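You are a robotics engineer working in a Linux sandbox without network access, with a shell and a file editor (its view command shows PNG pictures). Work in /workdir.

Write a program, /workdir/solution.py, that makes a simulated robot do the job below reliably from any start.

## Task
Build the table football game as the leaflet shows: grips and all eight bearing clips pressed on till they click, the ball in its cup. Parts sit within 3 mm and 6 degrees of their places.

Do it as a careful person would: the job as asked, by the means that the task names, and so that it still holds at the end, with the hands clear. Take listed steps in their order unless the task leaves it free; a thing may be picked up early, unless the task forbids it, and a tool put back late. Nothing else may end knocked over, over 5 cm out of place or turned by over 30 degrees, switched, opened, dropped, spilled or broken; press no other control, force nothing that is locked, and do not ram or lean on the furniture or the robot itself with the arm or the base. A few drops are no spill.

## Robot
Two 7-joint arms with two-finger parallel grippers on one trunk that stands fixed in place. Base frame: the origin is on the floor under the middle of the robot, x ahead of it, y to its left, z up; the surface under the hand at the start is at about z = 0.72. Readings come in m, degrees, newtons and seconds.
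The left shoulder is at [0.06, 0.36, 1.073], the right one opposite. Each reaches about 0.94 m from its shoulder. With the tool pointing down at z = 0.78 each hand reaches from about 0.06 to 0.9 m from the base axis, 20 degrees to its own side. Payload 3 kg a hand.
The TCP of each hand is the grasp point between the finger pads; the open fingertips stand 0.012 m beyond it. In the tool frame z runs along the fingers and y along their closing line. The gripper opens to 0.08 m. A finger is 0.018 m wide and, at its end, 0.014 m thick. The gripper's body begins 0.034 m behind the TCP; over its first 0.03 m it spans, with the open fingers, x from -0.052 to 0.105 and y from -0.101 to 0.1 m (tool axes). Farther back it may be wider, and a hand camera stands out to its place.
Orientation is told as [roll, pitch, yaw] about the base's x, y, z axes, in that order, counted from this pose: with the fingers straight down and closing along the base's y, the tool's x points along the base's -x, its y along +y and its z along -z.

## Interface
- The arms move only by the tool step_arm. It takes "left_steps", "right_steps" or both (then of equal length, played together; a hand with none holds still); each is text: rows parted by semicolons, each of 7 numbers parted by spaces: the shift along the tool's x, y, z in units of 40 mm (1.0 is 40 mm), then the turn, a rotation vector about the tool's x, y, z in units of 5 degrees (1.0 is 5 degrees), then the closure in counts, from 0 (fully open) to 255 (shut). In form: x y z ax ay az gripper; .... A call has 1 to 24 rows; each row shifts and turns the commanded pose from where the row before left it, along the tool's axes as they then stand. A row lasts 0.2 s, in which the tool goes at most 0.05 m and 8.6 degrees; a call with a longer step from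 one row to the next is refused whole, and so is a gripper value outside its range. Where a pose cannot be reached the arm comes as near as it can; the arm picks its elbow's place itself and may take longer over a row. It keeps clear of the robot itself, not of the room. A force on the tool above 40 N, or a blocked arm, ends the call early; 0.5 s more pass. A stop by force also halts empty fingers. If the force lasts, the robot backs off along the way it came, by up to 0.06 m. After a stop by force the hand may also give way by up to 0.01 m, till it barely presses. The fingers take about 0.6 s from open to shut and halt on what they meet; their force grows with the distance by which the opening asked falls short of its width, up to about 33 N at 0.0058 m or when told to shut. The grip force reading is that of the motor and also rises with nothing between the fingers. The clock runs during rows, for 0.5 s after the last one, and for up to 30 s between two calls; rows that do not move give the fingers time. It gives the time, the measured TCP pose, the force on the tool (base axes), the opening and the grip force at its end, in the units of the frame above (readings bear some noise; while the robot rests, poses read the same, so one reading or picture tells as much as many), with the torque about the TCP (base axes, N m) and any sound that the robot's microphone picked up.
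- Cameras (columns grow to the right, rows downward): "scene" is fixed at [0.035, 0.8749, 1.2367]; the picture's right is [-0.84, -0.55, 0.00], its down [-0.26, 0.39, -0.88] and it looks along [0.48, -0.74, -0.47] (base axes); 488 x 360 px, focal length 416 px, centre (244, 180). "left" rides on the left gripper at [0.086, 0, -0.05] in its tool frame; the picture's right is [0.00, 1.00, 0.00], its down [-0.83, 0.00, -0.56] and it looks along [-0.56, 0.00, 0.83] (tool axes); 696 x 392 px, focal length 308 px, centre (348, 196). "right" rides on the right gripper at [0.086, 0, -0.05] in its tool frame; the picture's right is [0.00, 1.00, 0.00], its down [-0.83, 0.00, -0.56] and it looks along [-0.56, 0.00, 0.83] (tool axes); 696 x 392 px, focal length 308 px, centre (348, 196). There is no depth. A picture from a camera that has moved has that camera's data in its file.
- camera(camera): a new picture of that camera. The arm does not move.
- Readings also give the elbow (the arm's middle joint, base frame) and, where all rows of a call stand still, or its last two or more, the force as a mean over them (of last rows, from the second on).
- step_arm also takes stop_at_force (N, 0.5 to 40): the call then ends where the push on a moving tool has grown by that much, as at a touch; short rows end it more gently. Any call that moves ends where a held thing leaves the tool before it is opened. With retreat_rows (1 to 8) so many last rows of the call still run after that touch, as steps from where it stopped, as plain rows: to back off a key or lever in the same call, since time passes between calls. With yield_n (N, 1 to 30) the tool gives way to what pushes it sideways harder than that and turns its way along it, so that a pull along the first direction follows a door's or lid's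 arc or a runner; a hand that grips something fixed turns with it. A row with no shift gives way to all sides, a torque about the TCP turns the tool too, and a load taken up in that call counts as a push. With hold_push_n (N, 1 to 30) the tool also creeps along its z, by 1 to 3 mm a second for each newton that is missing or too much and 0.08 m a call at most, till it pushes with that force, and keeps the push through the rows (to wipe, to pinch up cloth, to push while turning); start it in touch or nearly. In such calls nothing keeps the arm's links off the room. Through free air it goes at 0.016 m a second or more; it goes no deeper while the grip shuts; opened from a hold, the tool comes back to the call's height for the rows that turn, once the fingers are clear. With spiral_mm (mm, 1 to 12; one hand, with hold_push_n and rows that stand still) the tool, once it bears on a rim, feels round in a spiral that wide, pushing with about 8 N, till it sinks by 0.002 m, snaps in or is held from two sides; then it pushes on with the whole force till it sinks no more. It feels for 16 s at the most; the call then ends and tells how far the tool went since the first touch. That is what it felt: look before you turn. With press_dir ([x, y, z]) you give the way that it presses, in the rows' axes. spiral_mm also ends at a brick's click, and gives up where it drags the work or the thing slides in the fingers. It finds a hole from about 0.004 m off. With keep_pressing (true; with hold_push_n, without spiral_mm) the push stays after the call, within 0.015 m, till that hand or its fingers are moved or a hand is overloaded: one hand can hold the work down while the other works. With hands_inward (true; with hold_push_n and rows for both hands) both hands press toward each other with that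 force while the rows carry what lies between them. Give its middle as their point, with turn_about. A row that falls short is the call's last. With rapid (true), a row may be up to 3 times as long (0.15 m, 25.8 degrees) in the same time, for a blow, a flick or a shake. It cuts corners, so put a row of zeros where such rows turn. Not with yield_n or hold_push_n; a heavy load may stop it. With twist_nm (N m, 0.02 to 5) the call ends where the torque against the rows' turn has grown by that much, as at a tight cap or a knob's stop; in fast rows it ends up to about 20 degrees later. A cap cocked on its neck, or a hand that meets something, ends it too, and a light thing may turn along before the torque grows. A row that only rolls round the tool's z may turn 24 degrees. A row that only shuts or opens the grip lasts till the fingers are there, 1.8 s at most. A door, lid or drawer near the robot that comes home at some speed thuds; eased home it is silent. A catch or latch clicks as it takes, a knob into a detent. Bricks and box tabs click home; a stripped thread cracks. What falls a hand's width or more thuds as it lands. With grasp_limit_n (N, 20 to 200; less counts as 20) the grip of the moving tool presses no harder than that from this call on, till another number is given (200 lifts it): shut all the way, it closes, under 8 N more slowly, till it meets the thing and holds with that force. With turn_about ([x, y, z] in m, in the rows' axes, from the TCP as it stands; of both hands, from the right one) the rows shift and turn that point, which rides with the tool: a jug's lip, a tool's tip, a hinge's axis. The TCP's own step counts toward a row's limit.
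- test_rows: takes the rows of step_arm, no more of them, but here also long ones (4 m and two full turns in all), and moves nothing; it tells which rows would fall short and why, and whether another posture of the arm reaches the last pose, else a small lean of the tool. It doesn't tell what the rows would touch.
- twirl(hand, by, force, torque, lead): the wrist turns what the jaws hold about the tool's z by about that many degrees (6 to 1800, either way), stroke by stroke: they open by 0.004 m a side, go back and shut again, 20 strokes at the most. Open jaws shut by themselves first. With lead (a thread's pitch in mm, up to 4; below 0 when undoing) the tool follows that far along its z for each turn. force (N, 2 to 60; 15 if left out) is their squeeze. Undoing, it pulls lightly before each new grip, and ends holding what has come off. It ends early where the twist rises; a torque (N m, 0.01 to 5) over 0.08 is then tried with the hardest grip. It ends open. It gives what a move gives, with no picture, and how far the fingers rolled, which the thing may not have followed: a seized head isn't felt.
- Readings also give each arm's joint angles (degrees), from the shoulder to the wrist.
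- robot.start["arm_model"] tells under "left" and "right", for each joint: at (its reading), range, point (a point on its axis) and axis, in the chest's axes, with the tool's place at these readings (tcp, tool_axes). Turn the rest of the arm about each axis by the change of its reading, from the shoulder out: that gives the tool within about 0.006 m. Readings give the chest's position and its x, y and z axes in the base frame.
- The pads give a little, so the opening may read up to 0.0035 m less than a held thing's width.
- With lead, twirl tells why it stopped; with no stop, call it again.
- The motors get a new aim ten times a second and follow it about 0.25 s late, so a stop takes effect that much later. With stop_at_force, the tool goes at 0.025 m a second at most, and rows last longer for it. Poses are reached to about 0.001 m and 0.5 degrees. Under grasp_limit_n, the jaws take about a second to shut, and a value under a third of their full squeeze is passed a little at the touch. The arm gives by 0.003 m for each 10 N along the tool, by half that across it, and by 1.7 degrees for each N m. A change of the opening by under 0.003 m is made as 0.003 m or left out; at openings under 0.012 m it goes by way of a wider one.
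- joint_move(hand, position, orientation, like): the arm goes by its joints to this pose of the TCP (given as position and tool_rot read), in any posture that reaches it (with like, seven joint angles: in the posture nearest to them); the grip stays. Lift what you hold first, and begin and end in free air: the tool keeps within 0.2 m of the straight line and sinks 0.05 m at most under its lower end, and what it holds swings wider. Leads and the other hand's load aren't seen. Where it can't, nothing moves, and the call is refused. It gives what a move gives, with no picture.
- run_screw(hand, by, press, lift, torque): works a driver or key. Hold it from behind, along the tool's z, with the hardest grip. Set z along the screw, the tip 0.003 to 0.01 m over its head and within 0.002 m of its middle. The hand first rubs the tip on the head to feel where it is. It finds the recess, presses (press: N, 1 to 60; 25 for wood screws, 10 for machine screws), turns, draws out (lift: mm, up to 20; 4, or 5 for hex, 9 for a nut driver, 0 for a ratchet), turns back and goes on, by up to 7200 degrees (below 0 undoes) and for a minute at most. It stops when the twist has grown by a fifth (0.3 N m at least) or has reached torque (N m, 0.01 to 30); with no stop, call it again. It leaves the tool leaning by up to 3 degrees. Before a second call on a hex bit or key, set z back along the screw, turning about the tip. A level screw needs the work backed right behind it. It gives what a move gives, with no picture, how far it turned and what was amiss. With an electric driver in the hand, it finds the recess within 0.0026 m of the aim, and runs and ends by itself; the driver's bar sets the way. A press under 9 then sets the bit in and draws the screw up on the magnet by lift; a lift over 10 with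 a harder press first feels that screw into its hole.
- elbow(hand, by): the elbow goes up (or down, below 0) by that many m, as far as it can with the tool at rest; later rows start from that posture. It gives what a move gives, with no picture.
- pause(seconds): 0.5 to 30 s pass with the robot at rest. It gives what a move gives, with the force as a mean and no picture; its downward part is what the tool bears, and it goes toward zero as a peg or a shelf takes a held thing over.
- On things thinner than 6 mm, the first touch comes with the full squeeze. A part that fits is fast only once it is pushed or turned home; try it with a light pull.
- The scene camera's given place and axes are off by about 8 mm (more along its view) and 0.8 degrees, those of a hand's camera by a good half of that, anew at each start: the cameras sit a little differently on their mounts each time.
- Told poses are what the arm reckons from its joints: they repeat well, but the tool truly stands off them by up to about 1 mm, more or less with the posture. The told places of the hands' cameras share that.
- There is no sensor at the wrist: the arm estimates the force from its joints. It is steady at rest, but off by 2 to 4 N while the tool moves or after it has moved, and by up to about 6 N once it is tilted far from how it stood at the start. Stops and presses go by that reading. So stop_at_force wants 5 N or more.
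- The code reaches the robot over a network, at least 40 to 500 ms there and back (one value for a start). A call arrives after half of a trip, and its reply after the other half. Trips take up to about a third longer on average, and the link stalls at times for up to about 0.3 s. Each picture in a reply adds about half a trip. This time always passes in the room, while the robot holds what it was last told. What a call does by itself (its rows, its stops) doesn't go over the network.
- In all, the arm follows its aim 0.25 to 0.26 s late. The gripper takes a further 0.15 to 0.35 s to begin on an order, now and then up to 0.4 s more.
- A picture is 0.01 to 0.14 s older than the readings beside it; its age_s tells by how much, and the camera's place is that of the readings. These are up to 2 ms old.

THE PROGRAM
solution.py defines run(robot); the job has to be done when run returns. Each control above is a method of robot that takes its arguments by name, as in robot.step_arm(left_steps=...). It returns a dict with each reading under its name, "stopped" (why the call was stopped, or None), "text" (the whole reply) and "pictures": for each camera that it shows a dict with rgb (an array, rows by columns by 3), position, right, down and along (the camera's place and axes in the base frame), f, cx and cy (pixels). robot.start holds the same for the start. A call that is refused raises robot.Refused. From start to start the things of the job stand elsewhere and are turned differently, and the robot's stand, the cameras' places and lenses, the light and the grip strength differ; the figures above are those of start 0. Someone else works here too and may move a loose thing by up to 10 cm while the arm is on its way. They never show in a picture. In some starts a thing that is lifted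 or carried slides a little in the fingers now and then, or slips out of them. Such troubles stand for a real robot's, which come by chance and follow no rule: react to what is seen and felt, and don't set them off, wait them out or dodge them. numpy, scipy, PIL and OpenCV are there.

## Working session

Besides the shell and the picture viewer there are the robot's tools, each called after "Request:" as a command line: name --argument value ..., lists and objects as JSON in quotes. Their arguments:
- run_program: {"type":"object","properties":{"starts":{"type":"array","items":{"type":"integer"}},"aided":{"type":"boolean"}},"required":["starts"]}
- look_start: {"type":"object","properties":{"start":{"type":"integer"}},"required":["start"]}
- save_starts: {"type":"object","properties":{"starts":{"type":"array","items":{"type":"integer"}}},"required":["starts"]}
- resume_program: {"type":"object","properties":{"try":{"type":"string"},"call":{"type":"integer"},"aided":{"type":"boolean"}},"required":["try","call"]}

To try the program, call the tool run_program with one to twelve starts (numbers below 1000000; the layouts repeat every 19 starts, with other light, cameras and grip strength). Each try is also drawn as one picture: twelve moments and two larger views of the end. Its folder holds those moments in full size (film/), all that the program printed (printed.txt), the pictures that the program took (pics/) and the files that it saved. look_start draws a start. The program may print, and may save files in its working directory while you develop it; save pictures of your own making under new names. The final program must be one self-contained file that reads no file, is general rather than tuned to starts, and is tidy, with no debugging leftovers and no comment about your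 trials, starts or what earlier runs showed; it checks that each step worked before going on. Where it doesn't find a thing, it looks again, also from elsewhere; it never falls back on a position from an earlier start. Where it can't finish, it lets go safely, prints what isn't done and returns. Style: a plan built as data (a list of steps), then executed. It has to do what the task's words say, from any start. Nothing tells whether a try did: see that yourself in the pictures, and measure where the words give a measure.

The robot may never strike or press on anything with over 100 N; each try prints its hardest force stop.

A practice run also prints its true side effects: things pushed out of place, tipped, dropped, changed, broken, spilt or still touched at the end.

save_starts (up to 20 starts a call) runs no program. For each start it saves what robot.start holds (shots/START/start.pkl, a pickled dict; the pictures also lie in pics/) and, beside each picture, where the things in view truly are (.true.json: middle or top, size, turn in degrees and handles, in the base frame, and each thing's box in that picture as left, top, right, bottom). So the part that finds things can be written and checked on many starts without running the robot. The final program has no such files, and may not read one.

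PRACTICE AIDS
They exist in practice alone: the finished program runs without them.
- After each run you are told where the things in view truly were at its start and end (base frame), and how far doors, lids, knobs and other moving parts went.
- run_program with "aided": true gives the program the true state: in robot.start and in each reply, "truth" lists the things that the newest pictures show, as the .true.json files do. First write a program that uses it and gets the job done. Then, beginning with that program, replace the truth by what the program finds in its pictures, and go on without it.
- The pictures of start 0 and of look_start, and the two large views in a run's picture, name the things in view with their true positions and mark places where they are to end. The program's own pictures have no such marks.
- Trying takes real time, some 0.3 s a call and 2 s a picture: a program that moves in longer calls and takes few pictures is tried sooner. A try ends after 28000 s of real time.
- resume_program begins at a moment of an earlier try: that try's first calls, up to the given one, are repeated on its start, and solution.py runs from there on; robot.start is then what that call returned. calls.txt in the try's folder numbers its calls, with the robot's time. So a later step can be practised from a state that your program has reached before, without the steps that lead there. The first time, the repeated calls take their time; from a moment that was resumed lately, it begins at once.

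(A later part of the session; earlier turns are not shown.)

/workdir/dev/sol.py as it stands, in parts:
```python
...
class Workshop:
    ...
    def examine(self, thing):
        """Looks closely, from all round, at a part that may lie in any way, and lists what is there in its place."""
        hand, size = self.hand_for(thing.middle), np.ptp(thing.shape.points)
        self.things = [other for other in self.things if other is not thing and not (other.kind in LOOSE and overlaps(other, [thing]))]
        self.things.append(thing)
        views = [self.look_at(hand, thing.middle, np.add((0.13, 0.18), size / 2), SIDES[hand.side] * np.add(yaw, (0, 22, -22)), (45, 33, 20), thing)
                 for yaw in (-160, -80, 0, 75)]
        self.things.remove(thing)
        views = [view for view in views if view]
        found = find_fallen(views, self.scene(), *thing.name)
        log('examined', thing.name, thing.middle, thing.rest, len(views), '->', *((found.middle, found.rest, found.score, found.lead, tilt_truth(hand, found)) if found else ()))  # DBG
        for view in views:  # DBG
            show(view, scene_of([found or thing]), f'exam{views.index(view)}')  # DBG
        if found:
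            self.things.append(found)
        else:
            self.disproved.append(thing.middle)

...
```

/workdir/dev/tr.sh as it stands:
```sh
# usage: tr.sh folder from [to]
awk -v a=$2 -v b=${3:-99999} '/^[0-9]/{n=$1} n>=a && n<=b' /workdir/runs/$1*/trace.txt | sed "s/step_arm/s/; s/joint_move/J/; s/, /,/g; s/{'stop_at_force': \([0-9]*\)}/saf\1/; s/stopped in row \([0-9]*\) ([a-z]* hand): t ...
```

Request:
run_program --starts '[0,1,2,3,4,6,11,12,13,14,17,18]' --aided true

```text
start 0: the program ran to its end; ended at 1027 s after 505 calls; force stops 0; side effects: none; picture: runs/022_start0/film.png
truly, at the start (base frame, m): table football frame middle [0.498, 0.045, 0.763], turned -91.0 degrees; keeper rod middle [0.54, -0.338, 0.763], turned 90.0 degrees; striker rod middle [0.6, -0.338, 0.763], turned -90.0 degrees; red goal middle [0.587, -0.155, 0.744], turned 88.0 degrees; striker rod middle [0.54, 0.358, 0.763], turned 90.0 degrees; keeper rod middle [0.6, 0.358, 0.763], turned -90.0 degrees; blue goal middle [0.391, 0.344, 0.744], turned 151.0 degrees; game ball middle [0.695, 0.374, 0.73], turned 124.0 degrees; rod grip middle [0.448, -0.315, 0.73], turned 137.0 degrees; rod grip middle [0.32, -0.267, 0.73], turned 157.0 degrees; bearing clip middle [0.428, -0.203, 0.729], turned -38.0 degrees; bearing clip middle [0.482, -0.132, 0.729], turned 164.0 degrees; bearing clip middle [0.396, -0.283, 0.729], turned -104.0 degrees; bearing clip middle [0.488, -0.389, 0.729], turned -61.0 degrees; rod grip middle [0.453, 0.271, 0.73], turned -61.0 degrees; rod grip middle [0.427, 0.448, 0.73], turned -55.0 degrees
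truly, at the end (base frame, m): table football frame middle [0.498, 0.045, 0.763], turned -91.0 degrees; keeper rod middle [0.397, 0.03, 0.771], turned 179.0 degrees; striker rod middle [0.532, -0.072, 0.764], turned 43.0 degrees; red goal middle [0.346, 0.045, 0.757], turned 89.0 degrees; striker rod middle [0.54, 0.358, 0.763], turned 90.0 degrees; keeper rod middle [0.6, 0.358, 0.763], turned 180.0 degrees; blue goal middle [0.394, 0.298, 0.744], turned -45.0 degrees; game ball middle [0.695, 0.374, 0.73], turned 124.0 degrees; rod grip middle [0.448, -0.315, 0.73], turned 137.0 degrees; rod grip middle [0.32, -0.267, 0.73], turned 157.0 degrees; bearing clip middle [0.428, -0.203, 0.729], turned -38.0 degrees; bearing clip middle [0.371, -0.23, 0.729], turned 135.0 degrees; bearing clip middle [0.396, -0.283, 0.729], turned -104.0 degrees; bearing clip middle [0.488, -0.389, 0.729], turned -61.0 degrees; rod grip middle [0.321, -0.18, 0.73], turned 2.0 degrees; rod grip middle [0.427, 0.448, 0.73], turned -55.0 degrees
make room: the left arm was stopped: stopped (left hand): the held thing left the tool; the commanded pose is now the measured one
lower blue goal: the right hand fell short by 1 mm (stopped in row 3 (right hand): the held thing left the tool; the commanded pose is now the measured one)
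lower blue goal: the left arm was stopped: stopped (left hand): the held thing left the tool; the commanded pose is now the measured one
lower blue goal: TEST DROP goal
GAVE UP at 3 lower blue goal
lay red striker: TEST DROP striker
lay red striker: no hand can reach the place of the striker
lay red striker: no hand can reach the place of the striker
GAVE UP at 6 lay red striker
calls 505 t 1027 cpu 406 real 2018

start 1: the program ran to its end; ended at 1812 s after 942 calls; force stops 0; side effects: ft clip r1 on the floor; picture: runs/022_start1/film.png
truly, at the start (base frame, m): table football frame middle [0.557, -0.084, 0.763], turned -94.0 degrees; keeper rod middle [0.64, -0.438, 0.763], turned 90.0 degrees; striker rod middle [0.7, -0.438, 0.763], turned -90.0 degrees; red goal middle [0.505, -0.257, 0.744], turned 161.0 degrees; striker rod middle [0.64, 0.258, 0.763], turned 90.0 degrees; keeper rod middle [0.7, 0.258, 0.763], turned -90.0 degrees; blue goal middle [0.758, 0.17, 0.744], turned -90.0 degrees; rod grip middle [0.561, -0.407, 0.73], turned 160.0 degrees; rod grip middle [0.532, -0.524, 0.73], turned 111.0 degrees; bearing clip middle [0.449, -0.397, 0.729], turned -27.0 degrees; bearing clip middle [0.412, -0.278, 0.729], turned -92.0 degrees; bearing clip middle [0.901, -0.352, 0.729], turned 82.0 degrees; bearing clip middle [0.598, -0.554, 0.729], turned -170.0 degrees; rod grip middle [0.41, 0.198, 0.73], turned -41.0 degrees; rod grip middle [0.541, 0.261, 0.73], turned -15.0 degrees; bearing clip middle [0.533, 0.343, 0.729], turned -113.0 degrees
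truly, at the end (base frame, m): table football frame middle [0.557, -0.084, 0.763], turned -94.0 degrees; keeper rod middle [0.456, -0.093, 0.771], turned 176.0 degrees; striker rod middle [0.589, -0.102, 0.771], turned -4.0 degrees; red goal middle [0.405, -0.077, 0.757], turned 86.0 degrees; striker rod middle [0.523, -0.072, 0.771], turned 176.0 degrees; keeper rod middle [0.657, -0.081, 0.771], turned -4.0 degrees; blue goal middle [0.709, -0.098, 0.757], turned -94.0 degrees; rod grip middle [0.566, -0.405, 0.73], turned 116.0 degrees; rod grip middle [0.503, -0.552, 0.73], turned 67.0 degrees; bearing clip middle [0.451, -0.171, 0.796], turned -94.0 degrees; bearing clip middle [0.662, -0.003, 0.796], turned 86.0 degrees; bearing clip middle [0.798, -0.44, 0.729], turned 89.0 degrees; rod grip middle [0.41, 0.198, 0.73], turned -41.0 degrees; bearing clip middle [0.597, 0.001, 0.796], turned -94.0 degrees; bearing clip middle [0.529, 0.006, 0.796], turned -94.0 degrees; bearing clip middle [0.447, 0.459, 0.729], turned 144.0 degrees
lower red goal: TEST DROP goal
lay red keeper: TEST DROP keeper
lay blue keeper: TEST DROP keeper
press clip on the blue striker rod at the cup's wall: TEST DROP clip
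press clip on the blue keeper rod at the cup's wall: TEST DROP clip
press clip on the red keeper rod at the wall without the cup: TEST DROP clip
calls 942 t 1812 cpu 424 real 2938

start 2: the program ran to its end; ended at 949 s after 502 calls; force stops 0; side effects: none; picture: runs/022_start2/film.png
truly, at the start (base frame, m): table football frame middle [0.565, -0.026, 0.763], turned -93.0 degrees; keeper rod middle [0.64, -0.388, 0.763], turned 90.0 degrees; striker rod middle [0.7, -0.388, 0.763], turned -90.0 degrees; red goal middle [0.756, -0.321, 0.744], turned -44.0 degrees; striker rod middle [0.64, 0.308, 0.763], turned 90.0 degrees; keeper rod middle [0.7, 0.308, 0.763], turned -90.0 degrees; blue goal middle [0.565, 0.136, 0.744], turned 26.0 degrees; game ball middle [0.581, 0.328, 0.73], turned -62.0 degrees; rod grip middle [0.411, -0.298, 0.73], turned 170.0 degrees; rod grip middle [0.517, -0.374, 0.73], turned -175.0 degrees; bearing clip middle [0.548, -0.183, 0.729], turned 38.0 degrees; bearing clip middle [0.485, -0.441, 0.729], turned 73.0 degrees; bearing clip middle [0.62, -0.204, 0.729], turned 124.0 degrees; bearing clip middle [0.473, -0.503, 0.729], turned -123.0 degrees; rod grip middle [0.52, 0.285, 0.73], turned -51.0 degrees; rod grip middle [0.446, 0.226, 0.73], turned -37.0 degrees
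truly, at the end (base frame, m): table football frame middle [0.565, -0.027, 0.763], turned -93.0 degrees; keeper rod middle [0.488, -0.063, 0.794], turned -178.0 degrees; striker rod middle [0.7, -0.388, 0.763], turned -90.0 degrees; red goal middle [0.413, -0.023, 0.757], turned 87.0 degrees; striker rod middle [0.64, 0.308, 0.763], turned 90.0 degrees; keeper rod middle [0.702, 0.31, 0.763], turned 0.0 degrees; blue goal middle [0.817, 0.299, 0.736], turned -141.0 degrees; game ball middle [0.581, 0.328, 0.73], turned -62.0 degrees; rod grip middle [0.411, -0.298, 0.73], turned 170.0 degrees; rod grip middle [0.517, -0.374, 0.73], turned -175.0 degrees; bearing clip middle [0.445, -0.38, 0.729], turned 89.0 degrees; bearing clip middle [0.485, -0.441, 0.729], turned 73.0 degrees; bearing clip middle [0.47, -0.32, 0.729], turned 134.0 degrees; bearing clip middle [0.473, -0.503, 0.729], turned -123.0 degrees; rod grip middle [0.52, 0.285, 0.73], turned -51.0 degrees; rod grip middle [0.446, 0.226, 0.73], turned -37.0 degrees
make room: the fingers did not shut on the clip as they should
lower red goal: TEST DROP goal
lower blue goal: TEST DROP goal
lower blue goal: the left hand has met something
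lower blue goal: the left hand has met something
GAVE UP at 3 lower blue goal
lay red keeper: TEST DROP keeper
lay red keeper: no hand can reach the place of the keeper
lay red keeper: no hand can reach the place of the keeper
GAVE UP at 5 lay red keeper
calls 502 t 949 cpu 226 real 1467

start 3: the program ran to its end; ended at 2876 s after 1152 calls; force stops 0; side effects: none; picture: runs/022_start3/film.png
truly, at the start (base frame, m): table football frame middle [0.583, -0.048, 0.763], turned -96.0 degrees; keeper rod middle [0.64, -0.438, 0.763], turned 90.0 degrees; striker rod middle [0.7, -0.438, 0.763], turned -90.0 degrees; red goal middle [0.477, -0.498, 0.744], turned 109.0 degrees; striker rod middle [0.64, 0.258, 0.763], turned 90.0 degrees; keeper rod middle [0.7, 0.258, 0.763], turned -90.0 degrees; blue goal middle [0.568, 0.13, 0.744], turned -12.0 degrees; game ball middle [0.424, 0.195, 0.73], turned -159.0 degrees; rod grip middle [0.461, -0.276, 0.73], turned 140.0 degrees; rod grip middle [0.524, -0.406, 0.73], turned 132.0 degrees; bearing clip middle [0.546, -0.26, 0.729], turned 42.0 degrees; bearing clip middle [0.506, -0.308, 0.729], turned -12.0 degrees; bearing clip middle [0.386, -0.351, 0.729], turned -89.0 degrees; bearing clip middle [0.542, -0.204, 0.729], turned -84.0 degrees; rod grip middle [0.492, 0.191, 0.73], turned -37.0 degrees; rod grip middle [0.6, 0.263, 0.73], turned -46.0 degrees
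truly, at the end (base frame, m): table football frame middle [0.583, -0.048, 0.763], turned -96.0 degrees; keeper rod middle [0.483, -0.053, 0.771], turned -6.0 degrees; striker rod middle [0.615, -0.068, 0.771], turned 174.0 degrees; red goal middle [0.431, -0.035, 0.757], turned 84.0 degrees; striker rod middle [0.559, 0.003, 0.778], turned 32.0 degrees; keeper rod middle [0.7, 0.258, 0.763], turned -90.0 degrees; blue goal middle [0.621, -0.019, 0.752], turned 94.0 degrees; game ball middle [0.424, 0.195, 0.73], turned -159.0 degrees; rod grip middle [0.461, -0.276, 0.73], turned 140.0 degrees; rod grip middle [0.524, -0.406, 0.73], turned 132.0 degrees; bearing clip middle [0.461, -0.36, 0.729], turned 0.0 degrees; bearing clip middle [0.506, -0.308, 0.729], turned -12.0 degrees; bearing clip middle [0.386, -0.351, 0.729], turned -89.0 degrees; bearing clip middle [0.421, 0.261, 0.729], turned -90.0 degrees; rod grip middle [0.492, 0.191, 0.73], turned -37.0 degrees; rod grip middle [0.548, 0.33, 0.73], turned -66.0 degrees
lower blue goal: TEST DROP goal
lower blue goal: no goal is to be seen
lower blue goal: no goal is to be seen
GAVE UP at 3 lower blue goal
lay blue striker: TEST DROP striker
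lay blue striker: no hand can reach the place of the striker
lay blue striker: no hand can reach the place of the striker
GAVE UP at 7 lay blue striker
calls 1152 t 2875 cpu 930 real 3814

start 4: the program ran to its end; ended at 2292 s after 989 calls; force stops 0; side effects: ft goal red on the floor; picture: runs/022_start4/film.png
truly, at the start (base frame, m): table football frame middle [0.562, -0.001, 0.763], turned -93.0 degrees; keeper rod middle [0.59, -0.338, 0.763], turned 90.0 degrees; striker rod middle [0.65, -0.338, 0.763], turned -90.0 degrees; red goal middle [0.516, -0.179, 0.744], turned 121.0 degrees; striker rod middle [0.59, 0.358, 0.763], turned 90.0 degrees; keeper rod middle [0.65, 0.358, 0.763], turned -90.0 degrees; blue goal middle [0.339, 0.157, 0.744], turned 24.0 degrees; game ball middle [0.796, 0.304, 0.73], turned 152.0 degrees; rod grip middle [0.445, -0.253, 0.73], turned 114.0 degrees; rod grip middle [0.54, -0.309, 0.73], turned 167.0 degrees; bearing clip middle [0.399, -0.467, 0.729], turned -18.0 degrees; bearing clip middle [0.373, -0.192, 0.729], turned 159.0 degrees; bearing clip middle [0.358, -0.303, 0.729], turned 77.0 degrees; bearing clip middle [0.395, -0.345, 0.729], turned -116.0 degrees; rod grip middle [0.485, 0.298, 0.73], turned -50.0 degrees; rod grip middle [0.401, 0.313, 0.73], turned -3.0 degrees
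truly, at the end (base frame, m): table football frame middle [0.563, -0.001, 0.763], turned -92.0 degrees; keeper rod middle [0.493, -0.066, 0.782], turned -76.0 degrees; striker rod middle [0.65, -0.338, 0.763], turned -90.0 degrees; red goal middle [0.38, -0.245, 0.016], turned -110.0 degrees; striker rod middle [0.59, 0.358, 0.763], turned 90.0 degrees; keeper rod middle [0.65, 0.358, 0.763], turned -90.0 degrees; blue goal middle [0.714, -0.01, 0.757], turned -92.0 degrees; game ball middle [0.409, 0.38, 0.73], turned 60.0 degrees; rod grip middle [0.445, -0.253, 0.73], turned 114.0 degrees; rod grip middle [0.46, -0.36, 0.73], turned -61.0 degrees; bearing clip middle [0.399, -0.467, 0.729], turned -18.0 degrees; bearing clip middle [0.373, -0.192, 0.729], turned 159.0 degrees; bearing clip middle [0.358, -0.303, 0.729], turned 77.0 degrees; bearing clip middle [0.395, -0.345, 0.729], turned -116.0 degrees; rod grip middle [0.485, 0.298, 0.73], turned -50.0 degrees; rod grip middle [0.401, 0.313, 0.73], turned -3.0 degrees
lower red goal: TEST DROP goal
lower red goal: no goal is to be seen
lower red goal: no goal is to be seen
GAVE UP at 2 lower red goal
lay red keeper: TEST DROP keeper
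lay red keeper: no hand can reach the place of the keeper
lay red keeper: no hand can reach the place of the keeper
GAVE UP at 5 lay red keeper
calls 989 t 2291 cpu 749 real 3205

start 6: the program ran to its end; ended at 3039 s after 1357 calls; force stops 0; side effects: none; picture: runs/022_start6/film.png
truly, at the start (base frame, m): table football frame middle [0.596, 0.072, 0.763], turned -90.0 degrees; keeper rod middle [0.69, -0.288, 0.763], turned 90.0 degrees; striker rod middle [0.75, -0.288, 0.763], turned -90.0 degrees; red goal middle [0.779, -0.082, 0.744], turned 61.0 degrees; striker rod middle [0.69, 0.408, 0.763], turned 90.0 degrees; keeper rod middle [0.75, 0.408, 0.763], turned -90.0 degrees; blue goal middle [0.533, 0.225, 0.744], turned -81.0 degrees; game ball middle [0.584, 0.506, 0.73], turned 5.0 degrees; rod grip middle [0.639, -0.118, 0.73], turned -173.0 degrees; rod grip middle [0.463, -0.232, 0.73], turned 122.0 degrees; bearing clip middle [0.581, -0.185, 0.729], turned 48.0 degrees; bearing clip middle [0.493, -0.068, 0.729], turned -70.0 degrees; bearing clip middle [0.6, -0.396, 0.729], turned 167.0 degrees; bearing clip middle [0.524, -0.419, 0.729], turned -49.0 degrees; rod grip middle [0.615, 0.348, 0.73], turned -16.0 degrees; rod grip middle [0.547, 0.37, 0.73], turned -23.0 degrees
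truly, at the end (base frame, m): table football frame middle [0.596, 0.072, 0.763], turned -90.0 degrees; keeper rod middle [0.496, 0.057, 0.771], turned 179.0 degrees; striker rod middle [0.65, 0.018, 0.781], turned -165.0 degrees; red goal middle [0.444, 0.07, 0.757], turned 90.0 degrees; striker rod middle [0.564, 0.082, 0.771], turned 0.0 degrees; keeper rod middle [0.75, 0.408, 0.763], turned -90.0 degrees; blue goal middle [0.749, 0.068, 0.757], turned -90.0 degrees; rod grip middle [0.541, -0.24, 0.73], turned 0.0 degrees; rod grip middle [0.463, -0.232, 0.73], turned 122.0 degrees; bearing clip middle [0.57, -0.308, 0.729], turned -90.0 degrees; bearing clip middle [0.506, -0.3, 0.729], turned -2.0 degrees; bearing clip middle [0.6, -0.396, 0.729], turned 167.0 degrees; bearing clip middle [0.524, -0.419, 0.729], turned -49.0 degrees; rod grip middle [0.56, 0.45, 0.73], turned -133.0 degrees; rod grip middle [0.547, 0.37, 0.73], turned -23.0 degrees; bearing clip middle [0.49, 0.42, 0.729], turned 90.0 degrees
lower red goal: TEST DROP goal
lower red goal: the goal does not go in
lay red striker: TEST DROP striker
lay red striker: no striker is to be seen
lay red striker: no hand can reach the place of the striker
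GAVE UP at 6 lay red striker
lay blue striker: TEST DROP striker
lay blue keeper: no hand can reach the place of the keeper
lay blue keeper: no hand can reach the place of the keeper
lay blue keeper: no hand can reach the place of the keeper
GAVE UP at 8 lay blue keeper
calls 1357 t 3038 cpu 1192 real 4270

start 11: the program ran to its end; ended at 1487 s after 785 calls; force stops 0; side effects: none; picture: runs/022_start11/film.png
truly, at the start (base frame, m): table football frame middle [0.598, -0.045, 0.763], turned 88.0 degrees; keeper rod middle [0.69, -0.388, 0.763], turned 90.0 degrees; striker rod middle [0.75, -0.388, 0.763], turned -90.0 degrees; red goal middle [0.543, -0.463, 0.744], turned 114.0 degrees; striker rod middle [0.69, 0.308, 0.763], turned 90.0 degrees; keeper rod middle [0.75, 0.308, 0.763], turned -90.0 degrees; blue goal middle [0.52, 0.277, 0.744], turned -106.0 degrees; game ball middle [0.635, 0.149, 0.73], turned -104.0 degrees; rod grip middle [0.6, -0.286, 0.73], turned 120.0 degrees; rod grip middle [0.609, -0.435, 0.73], turned 118.0 degrees; bearing clip middle [0.468, -0.325, 0.729], turned 91.0 degrees; bearing clip middle [0.522, -0.292, 0.729], turned 142.0 degrees; bearing clip middle [0.468, -0.234, 0.729], turned 54.0 degrees; bearing clip middle [0.631, -0.218, 0.729], turned -132.0 degrees; rod grip middle [0.595, 0.214, 0.73], turned -38.0 degrees; rod grip middle [0.599, 0.331, 0.73], turned -19.0 degrees
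truly, at the end (base frame, m): table football frame middle [0.599, -0.044, 0.763], turned 89.0 degrees; keeper rod middle [0.699, -0.028, 0.771], turned 0.0 degrees; striker rod middle [0.565, -0.026, 0.771], turned 1.0 degrees; red goal middle [0.751, -0.044, 0.757], turned -91.0 degrees; striker rod middle [0.632, -0.052, 0.771], turned 179.0 degrees; keeper rod middle [0.497, -0.05, 0.771], turned 179.0 degrees; blue goal middle [0.447, -0.038, 0.757], turned 89.0 degrees; game ball middle [0.46, 0.208, 0.73], turned -103.0 degrees; rod grip middle [0.6, -0.286, 0.73], turned 120.0 degrees; rod grip middle [0.51, -0.384, 0.73], turned 91.0 degrees; bearing clip middle [0.631, -0.132, 0.796], turned -91.0 degrees; bearing clip middle [0.563, -0.131, 0.796], turned -91.0 degrees; bearing clip middle [0.497, -0.13, 0.796], turned -91.0 degrees; bearing clip middle [0.697, -0.134, 0.796], turned 89.0 degrees; rod grip middle [0.561, 0.421, 0.73], turned -44.0 degrees; rod grip middle [0.599, 0.331, 0.73], turned -19.0 degrees
press clip on the red keeper rod at the cup's wall: TEST DROP clip
press clip on the blue striker rod at the cup's wall: TEST DROP clip
press clip on the red striker rod at the cup's wall: TEST DROP clip
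press clip on the blue keeper rod at the cup's wall: TEST DROP clip
calls 785 t 1487 cpu 325 real 2641

start 12: the program ran to its end; ended at 1477 s after 761 calls; force stops 0; side effects: ft goal blue on the floor; picture: runs/022_start12/film.png
truly, at the start (base frame, m): table football frame middle [0.447, 0.027, 0.763], turned 89.0 degrees; keeper rod middle [0.54, -0.338, 0.763], turned 90.0 degrees; striker rod middle [0.6, -0.338, 0.763], turned -90.0 degrees; red goal middle [0.66, -0.024, 0.744], turned 97.0 degrees; striker rod middle [0.54, 0.358, 0.763], turned 90.0 degrees; keeper rod middle [0.6, 0.358, 0.763], turned -90.0 degrees; blue goal middle [0.309, 0.296, 0.744], turned -79.0 degrees; game ball middle [0.477, 0.205, 0.73], turned -53.0 degrees; rod grip middle [0.32, -0.274, 0.73], turned 131.0 degrees; rod grip middle [0.488, -0.315, 0.73], turned 174.0 degrees; bearing clip middle [0.534, -0.137, 0.729], turned -58.0 degrees; bearing clip middle [0.43, -0.122, 0.729], turned -153.0 degrees; bearing clip middle [0.355, -0.358, 0.729], turned -97.0 degrees; rod grip middle [0.452, 0.321, 0.73], turned -13.0 degrees; rod grip middle [0.46, 0.454, 0.73], turned -50.0 degrees; bearing clip middle [0.425, 0.21, 0.729], turned 146.0 degrees
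truly, at the end (base frame, m): table football frame middle [0.447, 0.027, 0.763], turned 89.0 degrees; keeper rod middle [0.546, 0.042, 0.771], turned 179.0 degrees; striker rod middle [0.466, -0.087, 0.779], turned 81.0 degrees; red goal middle [0.6, 0.028, 0.757], turned -91.0 degrees; striker rod middle [0.54, 0.358, 0.763], turned 90.0 degrees; keeper rod middle [0.6, 0.358, 0.763], turned -90.0 degrees; game ball middle [0.4, 0.389, 0.73], turned 49.0 degrees; rod grip middle [0.32, -0.274, 0.73], turned 131.0 degrees; rod grip middle [0.488, -0.315, 0.73], turned 174.0 degrees; bearing clip middle [0.4, -0.271, 0.729], turned -45.0 degrees; bearing clip middle [0.41, -0.201, 0.729], turned 180.0 degrees; bearing clip middle [0.42, -0.34, 0.729], turned -45.0 degrees; bearing clip middle [0.355, -0.358, 0.729], turned -97.0 degrees; rod grip middle [0.452, 0.321, 0.73], turned -13.0 degrees; rod grip middle [0.36, -0.219, 0.73], turned -44.0 degrees; bearing clip middle [0.469, 0.39, 0.729], turned -90.0 degrees
lower blue goal: TEST DROP goal
lower blue goal: the left hand fell short by 103 mm (None)
lower blue goal: the left hand fell short by 103 mm (None)
GAVE UP at 3 lower blue goal
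lay red keeper: TEST DROP keeper
lay red striker: TEST DROP striker
lay red striker: no hand can reach the place of the striker
lay red striker: no hand can reach the place of the striker
GAVE UP at 6 lay red striker
calls 761 t 1477 cpu 422 real 2332

start 13: the program ran to its end; ended at 3051 s after 1369 calls; force stops 0; side effects: none; picture: runs/022_start13/film.png
truly, at the start (base frame, m): table football frame middle [0.639, 0.001, 0.763], turned -87.0 degrees; keeper rod middle [0.69, -0.338, 0.763], turned 90.0 degrees; striker rod middle [0.75, -0.338, 0.763], turned -90.0 degrees; red goal middle [0.821, -0.154, 0.744], turned 100.0 degrees; striker rod middle [0.69, 0.358, 0.763], turned 90.0 degrees; keeper rod middle [0.75, 0.358, 0.763], turned -90.0 degrees; blue goal middle [0.679, 0.165, 0.744], turned 161.0 degrees; game ball middle [0.591, 0.485, 0.73], turned -80.0 degrees; rod grip middle [0.56, -0.239, 0.73], turned 172.0 degrees; rod grip middle [0.62, -0.36, 0.73], turned 159.0 degrees; bearing clip middle [0.568, -0.148, 0.729], turned 164.0 degrees; bearing clip middle [0.731, -0.154, 0.729], turned 84.0 degrees; bearing clip middle [0.426, -0.252, 0.729], turned 16.0 degrees; bearing clip middle [0.457, -0.15, 0.729], turned -129.0 degrees; rod grip middle [0.569, 0.331, 0.73], turned -66.0 degrees; rod grip middle [0.502, 0.305, 0.73], turned -41.0 degrees
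truly, at the end (base frame, m): 
lower blue goal: TEST DROP goal
lower blue goal: there is no room to take the goal
lay blue striker: TEST DROP striker
press clip on the red keeper rod at the cup's wall: TEST DROP clip
press clip on the blue striker rod at the cup's wall: TEST DROP clip
press clip on the blue striker rod at the cup's wall: the fingers did not shut on the clip as they should
press clip on the red striker rod at the cup's wall: TEST DROP clip
press clip on the blue keeper rod at the cup's wall: TEST DROP clip
press clip on the red keeper rod at the wall without the cup: TEST DROP clip
calls 1369 t 3050 cpu 830 real 4910

start 14: the program ran to its end; ended at 884 s after 390 calls; force stops 0; side effects: none; picture: runs/022_start14/film.png
truly, at the start (base frame, m): table football frame middle [0.606, -0.079, 0.763], turned -91.0 degrees; keeper rod middle [0.69, -0.438, 0.763], turned 90.0 degrees; striker rod middle [0.75, -0.438, 0.763], turned -90.0 degrees; red goal middle [0.739, -0.236, 0.744], turned 3.0 degrees; striker rod middle [0.69, 0.258, 0.763], turned 90.0 degrees; keeper rod middle [0.75, 0.258, 0.763], turned -90.0 degrees; blue goal middle [0.549, 0.093, 0.744], turned 164.0 degrees; game ball middle [0.458, 0.189, 0.73], turned -148.0 degrees; rod grip middle [0.601, -0.396, 0.73], turned 177.0 degrees; rod grip middle [0.527, -0.513, 0.73], turned 122.0 degrees; bearing clip middle [0.818, -0.266, 0.729], turned 90.0 degrees; bearing clip middle [0.484, -0.277, 0.729], turned -170.0 degrees; bearing clip middle [0.652, -0.256, 0.729], turned -72.0 degrees; bearing clip middle [0.58, -0.458, 0.729], turned 142.0 degrees; rod grip middle [0.625, 0.216, 0.73], turned -47.0 degrees; rod grip middle [0.569,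 0.176, 0.73], turned -44.0 degrees
truly, at the end (base frame, m): table football frame middle [0.606, -0.079, 0.763], turned -91.0 degrees; keeper rod middle [0.69, -0.438, 0.763], turned 90.0 degrees; striker rod middle [0.75, -0.438, 0.763], turned -90.0 degrees; red goal middle [0.51, -0.049, 0.752], turned -54.0 degrees; striker rod middle [0.69, 0.258, 0.763], turned -180.0 degrees; keeper rod middle [0.75, 0.258, 0.763], turned -90.0 degrees; blue goal middle [0.547, 0.17, 0.736], turned -124.0 degrees; game ball middle [0.458, 0.189, 0.73], turned -148.0 degrees; rod grip middle [0.601, -0.396, 0.73], turned 177.0 degrees; rod grip middle [0.527, -0.513, 0.73], turned 122.0 degrees; bearing clip middle [0.818, -0.266, 0.729], turned 90.0 degrees; bearing clip middle [0.549, -0.331, 0.729], turned -180.0 degrees; bearing clip middle [0.52, -0.39, 0.729], turned -90.0 degrees; bearing clip middle [0.58, -0.458, 0.729], turned 142.0 degrees; rod grip middle [0.625, 0.216, 0.73], turned -47.0 degrees; rod grip middle [0.571, 0.359, 0.73], turned -44.0 degrees
lower red goal: TEST DROP goal
lower red goal: there is no room to take the goal
lower red goal: there is no room to take the goal
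GAVE UP at 2 lower red goal
lower blue goal: TEST DROP goal
lower blue goal: the left hand has met something
lower blue goal: the left arm was stopped: stopped (left hand): the held thing left the tool; the commanded pose is now the measured one
GAVE UP at 3 lower blue goal
calls 390 t 884 cpu 191 real 1316

start 17: the program ran to its end; ended at 2314 s after 946 calls; force stops 1, the hardest at 40 N; side effects: ft goal red on the floor; ft table is still touched; picture: runs/022_start17/film.png
truly, at the start (base frame, m): table football frame middle [0.57, 0.01, 0.763], turned -78.0 degrees; keeper rod middle [0.64, -0.338, 0.763], turned 90.0 degrees; striker rod middle [0.7, -0.338, 0.763], turned -90.0 degrees; red goal middle [0.551, -0.285, 0.744], turned -61.0 degrees; striker rod middle [0.64, 0.358, 0.763], turned 90.0 degrees; keeper rod middle [0.7, 0.358, 0.763], turned -90.0 degrees; blue goal middle [0.796, 0.247, 0.744], turned -71.0 degrees; rod grip middle [0.476, -0.198, 0.73], turned 114.0 degrees; rod grip middle [0.476, -0.352, 0.73], turned 167.0 degrees; bearing clip middle [0.576, -0.214, 0.729], turned 74.0 degrees; bearing clip middle [0.419, -0.418, 0.729], turned 146.0 degrees; bearing clip middle [0.767, -0.172, 0.729], turned -98.0 degrees; bearing clip middle [0.455, -0.279, 0.729], turned 0.0 degrees; rod grip middle [0.548, 0.315, 0.73], turned -38.0 degrees; rod grip middle [0.525, 0.41, 0.73], turned -27.0 degrees; bearing clip middle [0.398, 0.304, 0.729], turned 85.0 degrees
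truly, at the end (base frame, m): table football frame middle [0.57, 0.01, 0.763], turned -78.0 degrees; keeper rod middle [0.64, -0.338, 0.763], turned 90.0 degrees; striker rod middle [0.7, -0.338, 0.763], turned -90.0 degrees; striker rod middle [0.64, 0.358, 0.763], turned 90.0 degrees; keeper rod middle [0.7, 0.358, 0.763], turned -90.0 degrees; blue goal middle [0.504, -0.05, 0.752], turned 66.0 degrees; rod grip middle [0.476, -0.198, 0.73], turned 114.0 degrees; rod grip middle [0.476, -0.352, 0.73], turned 167.0 degrees; bearing clip middle [0.413, -0.189, 0.729], turned 135.0 degrees; bearing clip middle [0.419, -0.418, 0.729], turned 146.0 degrees; bearing clip middle [0.767, -0.172, 0.729], turned -98.0 degrees; bearing clip middle [0.455, -0.279, 0.729], turned 0.0 degrees; rod grip middle [0.548, 0.315, 0.73], turned -38.0 degrees; rod grip middle [0.525, 0.41, 0.73], turned -27.0 degrees; bearing clip middle [0.398, 0.304, 0.729], turned 85.0 degrees; bearing clip middle [0.412, 0.458, 0.729], turned -70.0 degrees
lower red goal: TEST DROP goal
lower red goal: no goal is to be seen
lower red goal: no goal is to be seen
GAVE UP at 2 lower red goal
lower blue goal: TEST DROP goal
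lower blue goal: there is no room to take the goal
lower blue goal: the right hand has met something
GAVE UP at 3 lower blue goal
calls 946 t 2313 cpu 617 real 2995

start 18: the program ran to its end; ended at 3319 s after 1610 calls; force stops 0; side effects: none; picture: runs/022_start18/film.png
truly, at the start (base frame, m): table football frame middle [0.619, 0.03, 0.763], turned -87.0 degrees; keeper rod middle [0.69, -0.288, 0.763], turned 90.0 degrees; striker rod middle [0.75, -0.288, 0.763], turned -90.0 degrees; red goal middle [0.535, -0.324, 0.744], turned -159.0 degrees; striker rod middle [0.69, 0.408, 0.763], turned 90.0 degrees; keeper rod middle [0.75, 0.408, 0.763], turned -90.0 degrees; blue goal middle [0.662, 0.204, 0.744], turned 118.0 degrees; game ball middle [0.552, 0.269, 0.73], turned 6.0 degrees; rod grip middle [0.628, -0.208, 0.73], turned 157.0 degrees; rod grip middle [0.634, -0.386, 0.73], turned 141.0 degrees; bearing clip middle [0.644, -0.123, 0.729], turned -11.0 degrees; bearing clip middle [0.58, -0.161, 0.729], turned -51.0 degrees; bearing clip middle [0.479, -0.189, 0.729], turned -152.0 degrees; bearing clip middle [0.565, -0.235, 0.729], turned 58.0 degrees; rod grip middle [0.608, 0.375, 0.73], turned -25.0 degrees; rod grip middle [0.514, 0.382, 0.73], turned -53.0 degrees
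truly, at the end (base frame, m): table football frame middle [0.618, 0.028, 0.763], turned -87.0 degrees; keeper rod middle [0.517, 0.007, 0.771], turned -177.0 degrees; striker rod middle [0.653, 0.013, 0.771], turned -177.0 degrees; red goal middle [0.467, 0.017, 0.757], turned 93.0 degrees; striker rod middle [0.583, 0.036, 0.771], turned -177.0 degrees; keeper rod middle [0.717, 0.044, 0.771], turned -177.0 degrees; blue goal middle [0.771, 0.031, 0.757], turned -87.0 degrees; rod grip middle [0.529, -0.29, 0.73], turned -88.0 degrees; rod grip middle [0.634, -0.386, 0.73], turned 141.0 degrees; bearing clip middle [0.54, 0.31, 0.729], turned 0.0 degrees; bearing clip middle [0.523, -0.072, 0.796], turned -87.0 degrees; rod grip middle [0.613, 0.377, 0.73], turned -83.0 degrees; rod grip middle [0.514, 0.382, 0.73], turned -53.0 degrees; bearing clip middle [0.58, 0.113, 0.796], turned -87.0 degrees; bearing clip middle [0.514, 0.11, 0.796], turned -87.0 degrees; bearing clip middle [0.552, 0.486, 0.729], turned 149.0 degrees
lower blue goal: TEST DROP goal
lower blue goal: the right hand fell short by 1 mm (stopped in row 1 (right hand): the held thing left the tool; the commanded pose is now the measured one)
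lay blue keeper: TEST DROP keeper
press clip on the red keeper rod at the cup's wall: TEST DROP clip
press clip on the blue striker rod at the cup's wall: TEST DROP clip
press clip on the red striker rod at the cup's wall: TEST DROP clip
press clip on the red keeper rod at the wall without the cup: TEST DROP clip
calls 1610 t 3319 cpu 903 real 4899
```

```bash
cd /workdir; for s in 0 1 2 3 4 6; do echo "== $s"; awk '/^[0-9]/{n=$1} /examined|TROUBLE|# edge/{print n,$0}' runs/022_start$s/trace.txt | sed "s/np.float64//g; s/, /,/g; s/   # //; s/the held thing left.*//; s/examined //" | cut -c1-175 | head -24; done
```

```text
== 0
40 edge 0.254
102 TROUBLE make room the left arm was stopped: stopped (left hand): 
112 ('clip','') [0.732,0.205,0.7409] 1 1 ->
128 ('clip','') [0.2524,0.0795,0.729] 0 4 ->
144 ('clip','') [0.5869,0.1491,0.729] 0 4 -> [0.587,0.1494,0.7294] 1 0.7415 8.826 | table football frame true[-89.0,-104.4,33.6] tilt0 h86
177 TROUBLE lower blue goal the right hand fell short by 1 mm (stopped in row 3 (right hand): 
202 ('goal','blue') [0.4036,0.3138,0.7259] 1 4 ->
218 ('goal','blue') [0.4083,0.3145,0.7438] 0 4 ->
252 ('goal','blue') [0.4046,0.3154,0.7365] 4 4 -> [0.4093,0.3245,0.7415] 2 0.5733 1519.3682 | blue goal true[-5.3,-9.5,-5.5] tilt90 h33
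268 ('goal','blue') [0.4295,0.3092,0.7438] 0 4 -> [0.4046,0.3154,0.7365] 4 0.5446 680.8828 | blue goal true[-0.6,-0.4,-0.5] tilt90 h33
287 TROUBLE lower blue goal the left arm was stopped: stopped (left hand): 
309 ('goal','blue') [0.4534,0.3368,0.7245] 0 4 -> [0.4472,0.3431,0.7365] 3 0.8969 4433.5938 | blue goal true[-0.2,-0.1,-0.5] tilt90 h33
341 ('goal','blue') [0.4,0.28,0.7365] 3 4 -> [0.4008,0.2798,0.7365] 3 0.8311 2125.3945 | blue goal true[0.2,0.2,-0.5] tilt90 h33
373 ('goal','blue') [0.38,0.32,0.7444] 0 4 -> [0.381,0.3199,0.7438] 0 0.9252 6305.342 | blue goal true[0.0,1.1,0.2] tilt0 h48
386 TROUBLE lower blue goal TEST DROP goal
411 ('goal','blue') [0.3931,0.2974,0.7438] 0 4 -> [0.3937,0.2977,0.7438] 0 0.8508 6155.49 | blue goal true[0.3,0.3,0.2] tilt0 h48
445 TROUBLE lay red striker TEST DROP striker
468 ('striker','red') [0.5405,-0.0313,0.7945] 0 4 ->
475 ('ball','') [0.5764,-0.0846,0.7299] 0 2 ->
498 ('striker','red') [0.5297,-0.0642,0.779] 0 4 -> [0.5285,-0.0638,0.7796] 0 0.7894 602.5471 | striker rod true[1.0,0.1,-0.5] tilt112 h161
498 TROUBLE lay red striker no hand can reach the place of the striker
505 TROUBLE lay red striker no hand can reach the place of the striker
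== 1
40 edge 0.352
190 TROUBLE lower red goal TEST DROP goal
212 ('goal','red') [0.4647,-0.047,0.7596] 5 4 -> [0.4644,-0.0475,0.7602] 5 0.7823 2411.0547 | red goal true[0.6,-0.5,-0.2] tilt180 h48
244 ('goal','red') [0.5,-0.35,0.7438] 5 4 -> [0.4992,-0.3491,0.7438] 5 0.9763 9130.224 | red goal true[0.8,0.1,0.2] tilt180 h48
276 ('goal','red') [0.43,-0.33,0.7373] 3 4 -> [0.4295,-0.3302,0.7365] 3 0.8703 3188.6523 | red goal true[0.5,0.2,-0.5] tilt90 h33
308 ('goal','red') [0.5,-0.36,0.7365] 3 4 -> [0.4995,-0.3589,0.7365] 3 0.7745 4388.635 | red goal true[0.5,-0.1,-0.5] tilt90 h33
343 ('goal','red') [0.5,-0.36,0.7476] 0 4 -> [0.4996,-0.3583,0.7438] 0 0.8529 7894.3945 | red goal true[0.4,-0.7,0.2] tilt0 h48
411 TROUBLE lay red keeper TEST DROP keeper
429 ('keeper','red') [0.5434,-0.4431,0.7307] 3 4 -> [0.5437,-0.4429,0.7308] 3 0.7112 592.71436 | keeper rod true[0.0,-0.6,-0.4] tilt93 h50
444 ('grip','red') [0.5018,-0.5517,0.73] 0 4 -> [0.5023,-0.5514,0.73] 0 0.9589 139.5673 | rod grip true[0.7,-0.6,0.0] tilt90 h20
460 ('clip','') [0.6171,-0.5394,0.729] 0 4 -> [0.618,-0.5398,0.729] 0 0.806 127.9823 | bearing clip true[1.0,-0.2,0.0] tilt0 h18
506 ('keeper','red') [0.6395,-0.4252,0.7751] 3 4 -> [0.6396,-0.4241,0.7752] 0 0.7143 749.08826 | keeper rod true[-0.5,0.0,0.2] tilt90 h64
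528 ('keeper','red') [0.6408,-0.4241,0.7739] 0 4 -> [0.6406,-0.4241,0.7752] 0 0.7881 730.2191 | keeper rod true[0.4,0.0,-0.2] tilt90 h64
597 TROUBLE lay blue keeper TEST DROP keeper
615 ('keeper','blue') [0.6821,0.1833,0.7798] 0 4 -> [0.6823,0.1835,0.7805] 0 0.854 749.84875 | keeper rod true[2.0,0.4,0.7] tilt90 h63
683 TROUBLE press clip on the blue striker rod at the cup's wall TEST DROP clip
705 ('clip','') [0.5395,0.1613,0.729] 0 4 -> [0.54,0.1608,0.729] 0 0.7503 323.0884 | rod grip true[1.0,100.2,1.0] tilt90 h20
737 ('clip','') [0.49,0.19,0.729] 0 4 -> [0.4889,0.1884,0.729] 0 0.7227 249.5454 | game ball true[-18.9,61.6,1.0] tilt1 h20
808 TROUBLE press clip on the blue keeper rod at the cup's wall TEST DROP clip
831 ('clip','') [0.8331,-0.3909,0.729] 0 4 -> [0.8335,-0.3907,0.729] 0 0.9453 315.4442 | bearing clip true[0.5,-0.3,0.0] tilt0 h18
831 ('ball','') [0.9702,-0.2733,0.7299] 0 0 ->
868 TROUBLE press clip on the red keeper rod at the wall without the cup TEST DROP clip
896 ('clip','') [0.6472,-0.2067,0.729] 0 4 -> [0.6045,-0.3853,0.7334] 3 0.652 43.1275 | rod grip true[-38.5,-19.7,-3.4] tilt90 h20
== 2
40 edge 0.358
65 TROUBLE make room the fingers did not shut on the clip as they should
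161 TROUBLE lower red goal TEST DROP goal
183 ('goal','red') [0.4884,-0.0409,0.7531] 3 4 -> [0.4887,-0.0408,0.7526] 3 0.9548 3995.7783 | red goal true[-0.7,-1.2,-0.6] tilt90 h33
215 ('goal','red') [0.55,-0.46,0.7365] 3 4 -> [0.5509,-0.4594,0.7365] 3 0.8255 5737.674 | red goal true[0.1,-0.6,-0.5] tilt90 h33
247 ('goal','red') [0.48,-0.26,0.7476] 0 4 -> [0.481,-0.2641,0.7438] 0 0.8867 8051.506 | red goal true[0.0,-0.9,0.2] tilt0 h48
291 TROUBLE lower blue goal TEST DROP goal
313 ('ball','') [0.7312,0.3771,0.7299] 0 4 ->
339 ('grip','blue') [0.7297,0.324,0.73] 0 4 -> [0.8517,0.2003,0.7376] 0 0.6251 0.0 | blue goal true[-18.7,20.7,-1.6] tilt90 h33
355 ('clip','') [0.7353,0.2809,0.729] 0 4 -> [0.8724,0.2705,0.8124] 3 0.8711 4.096 | blue goal true[-39.4,-49.5,-76.4] tilt90 h33
380 ('goal','blue') [0.8289,0.2175,0.745] 0 4 -> [0.8322,0.2215,0.7365] 3 0.7515 2606.912 | blue goal true[0.8,-0.5,-0.5] tilt90 h33
398 ('clip','') [0.8263,0.1899,0.729] 0 2 -> [0.834,0.0617,0.7643] 3 0.6792 13.4498 | blue goal true[-1.0,159.3,-28.3] tilt90 h33
430 ('goal','blue') [0.82,0.3,0.7365] 3 4 -> [0.8168,0.2988,0.7365] 3 0.7604 4873.865 | blue goal true[0.2,0.2,-0.5] tilt90 h33
437 TROUBLE lower blue goal the left hand has met something
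452 TROUBLE lower blue goal the left hand has met something
476 TROUBLE lay red keeper TEST DROP keeper
495 ('keeper','red') [0.4921,-0.0493,0.8043] 0 4 -> [0.4918,-0.0493,0.8049] 0 0.7959 656.98047 | keeper rod true[-0.3,-0.5,-0.2] tilt89 h66
495 TROUBLE lay red keeper no hand can reach the place of the keeper
502 TROUBLE lay red keeper no hand can reach the place of the keeper
== 3
40 edge 0.36
133 TROUBLE lower blue goal TEST DROP goal
155 ('goal','blue') [0.6346,-0.0205,0.7531] 4 4 ->
177 ('goal','blue') [0.6342,-0.0203,0.7526] 4 4 -> [0.6259,-0.0215,0.7438] 0 0.6573 336.76758 | blue goal true[8.1,1.5,8.2] tilt90 h33
208 ('goal','blue') [0.6343,-0.0222,0.7233] 3 4 ->
252 ('goal','blue') [0.6346,-0.0207,0.753] 4 4 -> [0.626,-0.0218,0.7438] 0 0.6428 420.42944 | blue goal true[8.0,1.8,8.2] tilt90 h33
297 ('clip','') [0.5302,0.3234,0.729] 0 4 -> [0.3491,0.2534,0.733] 3 0.7875 13.2652 | bearing clip true[71.9,7.6,-4.0] tilt0 h18
323 ('clip','') [0.4644,0.2344,0.729] 0 4 ->
347 ('goal','blue') [0.6342,-0.0203,0.7523] 4 4 -> [0.626,-0.0218,0.7438] 0 0.6524 348.23828 | blue goal true[8.0,1.8,8.2] tilt90 h33
402 ('clip','') [0.4702,0.1856,0.729] 0 4 -> [0.2935,0.2076,0.7243] 5 0.7778 29.5146 | game ball true[130.5,-12.6,5.7] tilt0 h20
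426 ('goal','blue') [0.6342,-0.0204,0.7523] 4 4 ->
456 ('clip','') [0.5368,0.3054,0.729] 0 4 ->
494 ('clip','') [0.4769,0.2517,0.729] 0 4 -> [0.4781,0.2509,0.729] 0 0.89 256.2913 | bearing clip true[-57.1,10.1,0.0] tilt0 h18
526 ('clip','') [0.4079,0.0518,0.729] 0 4 ->
542 ('clip','') [0.4694,0.1776,0.729] 0 4 -> [0.6711,0.1066,0.7642] 5 0.5033 6.9239 | keeper rod true[28.9,151.4,-1.2] tilt90 h63
574 ('clip','') [0.5202,0.3181,0.729] 0 4 -> [0.2976,0.4988,0.7212] 5 0.7529 20.4118 | bearing clip true[123.4,-237.8,7.8] tilt0 h18
595 ('clip','') [0.3575,-0.57,0.729] 0 0 ->
618 ('clip','') [0.5296,0.3252,0.729] 0 4 -> [0.3487,0.2554,0.733] 3 0.708 9.6106 | bearing clip true[72.3,5.6,-4.0] tilt0 h18
648 ('goal','blue') [0.6347,-0.0202,0.7538] 4 4 ->
678 ('clip','') [0.6304,0.1458,0.729] 0 4 -> [0.7969,0.3976,0.7274] 3 0.7511 5.3211 | keeper rod true[-96.9,-139.6,35.6] tilt90 h63
741 TROUBLE lower blue goal no goal is to be seen
748 ('clip','') [0.5245,-0.6293,0.729] 0 0 ->
769 ('goal','blue') [0.6336,-0.0206,0.7532] 4 4 ->
785 ('clip','') [0.4689,-0.2628,0.729] 0 4 -> [0.2478,-0.4299,0.729] 5 0.68 6.2112 | bearing clip true[138.2,78.9,0.0] tilt0 h18
== 4
40 edge 0.308
141 TROUBLE lower red goal TEST DROP goal
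173 ('clip','') [0.5912,-0.0961,0.729] 0 4 ->
191 ('clip','') [0.3804,0.3011,0.729] 0 4 ->
261 ('clip','') [0.3831,0.089,0.729] 0 4 ->
392 ('clip','') [0.421,0.3216,0.729] 0 4 ->
417 ('ball','') [0.9344,-0.171,0.7299] 0 0 ->
488 ('clip','') [0.5671,0.404,0.729] 0 4 -> [0.6914,0.1959,0.779] 3 0.5379 1.2157 | keeper rod true[-41.4,162.1,-16.0] tilt90 h63
538 ('clip','') [0.4473,0.3694,0.729] 0 4 ->
611 TROUBLE lower red goal no goal is to be seen
663 ('clip','') [0.4699,0.2902,0.729] 0 4 -> [0.3743,0.2971,0.8015] 3 0.6948 28.5838 | rod grip true[26.7,15.9,-71.5] tilt90 h20
703 ('clip','') [0.6102,-0.2116,0.729] 0 4 ->
729 ('clip','') [0.7075,-0.004,0.729] 0 4 -> [0.7856,0.1336,0.7674] 3 0.7181 33.5988 | table football frame true[-223.6,-134.6,-4.4] tilt0 h86
850 ('ball','') [0.7738,-0.5296,0.7299] 0 0 ->
889 ('clip','') [0.4462,0.4724,0.729] 0 4 -> [0.4602,0.4785,0.729] 0 0.7895 297.0299 | bearing clip true[-1.2,0.5,0.0] tilt0 h18
917 ('clip','') [0.7448,-0.0646,0.729] 0 1 ->
917 TROUBLE lower red goal no goal is to be seen
963 TROUBLE lay red keeper TEST DROP keeper
982 ('keeper','red') [0.4925,-0.0499,0.7865] 0 4 -> [0.492,-0.0504,0.7875] 0 0.8141 609.15125 | keeper rod true[0.4,0.8,0.1] tilt68 h162
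982 TROUBLE lay red keeper no hand can reach the place of the keeper
989 TROUBLE lay red keeper no hand can reach the place of the keeper
== 6
40 edge 0.402
198 TROUBLE lower red goal TEST DROP goal
220 ('goal','red') [0.7245,-0.1121,0.7365] 3 4 -> [0.7248,-0.1115,0.7365] 3 0.7934 3651.5771 | red goal true[0.2,-0.5,-0.5] tilt90 h33
252 ('goal','red') [0.54,-0.36,0.7365] 3 4 -> [0.5402,-0.3597,0.7365] 3 0.8783 5157.3877 | red goal true[-0.2,-0.3,-0.5] tilt90 h33
284 ('goal','red') [0.54,-0.36,0.7467] 0 4 -> [0.5406,-0.3599,0.7438] 0 0.9017 8398.401 | red goal true[0.4,-1.1,0.2] tilt0 h48
313 TROUBLE lower red goal the goal does not go in
337 ('goal','red') [0.57,-0.32,0.7438] 0 4 -> [0.5689,-0.3202,0.7438] 0 0.7646 7765.6523 | red goal true[0.1,0.2,0.2] tilt0 h48
450 TROUBLE lay red striker TEST DROP striker
478 ('striker','red') [0.6406,0.0388,0.8121] 0 4 ->
493 ('clip','') [0.5957,0.3403,0.729] 0 4 -> [0.7173,0.3386,0.8002] 2 0.6476 7.8079 | striker rod true[-27.3,69.4,-37.2] tilt90 h63
547 ('clip','') [0.5254,0.3625,0.729] 0 4 -> [0.6405,0.3468,0.8086] 3 0.7796 15.4683 | rod grip true[-25.5,1.2,-78.6] tilt90 h20
585 ('clip','') [0.4562,0.3181,0.729] 0 4 ->
645 ('clip','') [0.4224,0.1554,0.729] 0 4 ->
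727 ('clip','') [0.7402,0.3026,0.729] 0 4 -> [0.8729,0.2148,0.7777] 5 0.5039 9.9834 | blue goal true[-123.9,-146.8,-20.7] tilt0 h48
829 ('clip','') [0.4494,-0.2103,0.729] 0 4 ->
859 ('clip','') [0.7091,0.2842,0.729] 0 4 -> [0.7545,0.1149,0.7294] 2 0.7361 30.9539 | blue goal true[-5.5,-46.9,27.6] tilt0 h48
909 ('clip','') [0.5348,0.5512,0.729] 0 4 -> [0.6447,0.3411,0.7287] 1 0.6875 29.4586 | rod grip true[-29.7,6.9,1.3] tilt90 h20
969 ('clip','') [0.5952,0.3373,0.729] 0 4 ->
976 TROUBLE lay red striker no striker is to be seen
1019 ('striker','red') [0.6406,0.0389,0.8125] 0 4 ->
1050 ('clip','') [0.5253,0.3626,0.729] 0 4 -> [0.6745,0.3328,0.8043] 3 0.9348 17.5231 | striker rod true[15.5,75.2,-41.3] tilt90 h63
1084 ('clip','') [0.7147,0.2853,0.729] 0 4 -> [0.755,0.1144,0.7294] 2 0.8214 29.2374 | blue goal true[-6.0,-46.4,27.6] tilt0 h48
1100 ('clip','') [0.5001,0.4738,0.729] 0 4 ->
1190 ('clip','') [0.7071,-0.083,0.729] 0 4 -> [0.6821,0.0253,0.733] 3 0.6232 9.2643 | striker rod true[-35.1,-6.3,50.0] tilt74 h138
```

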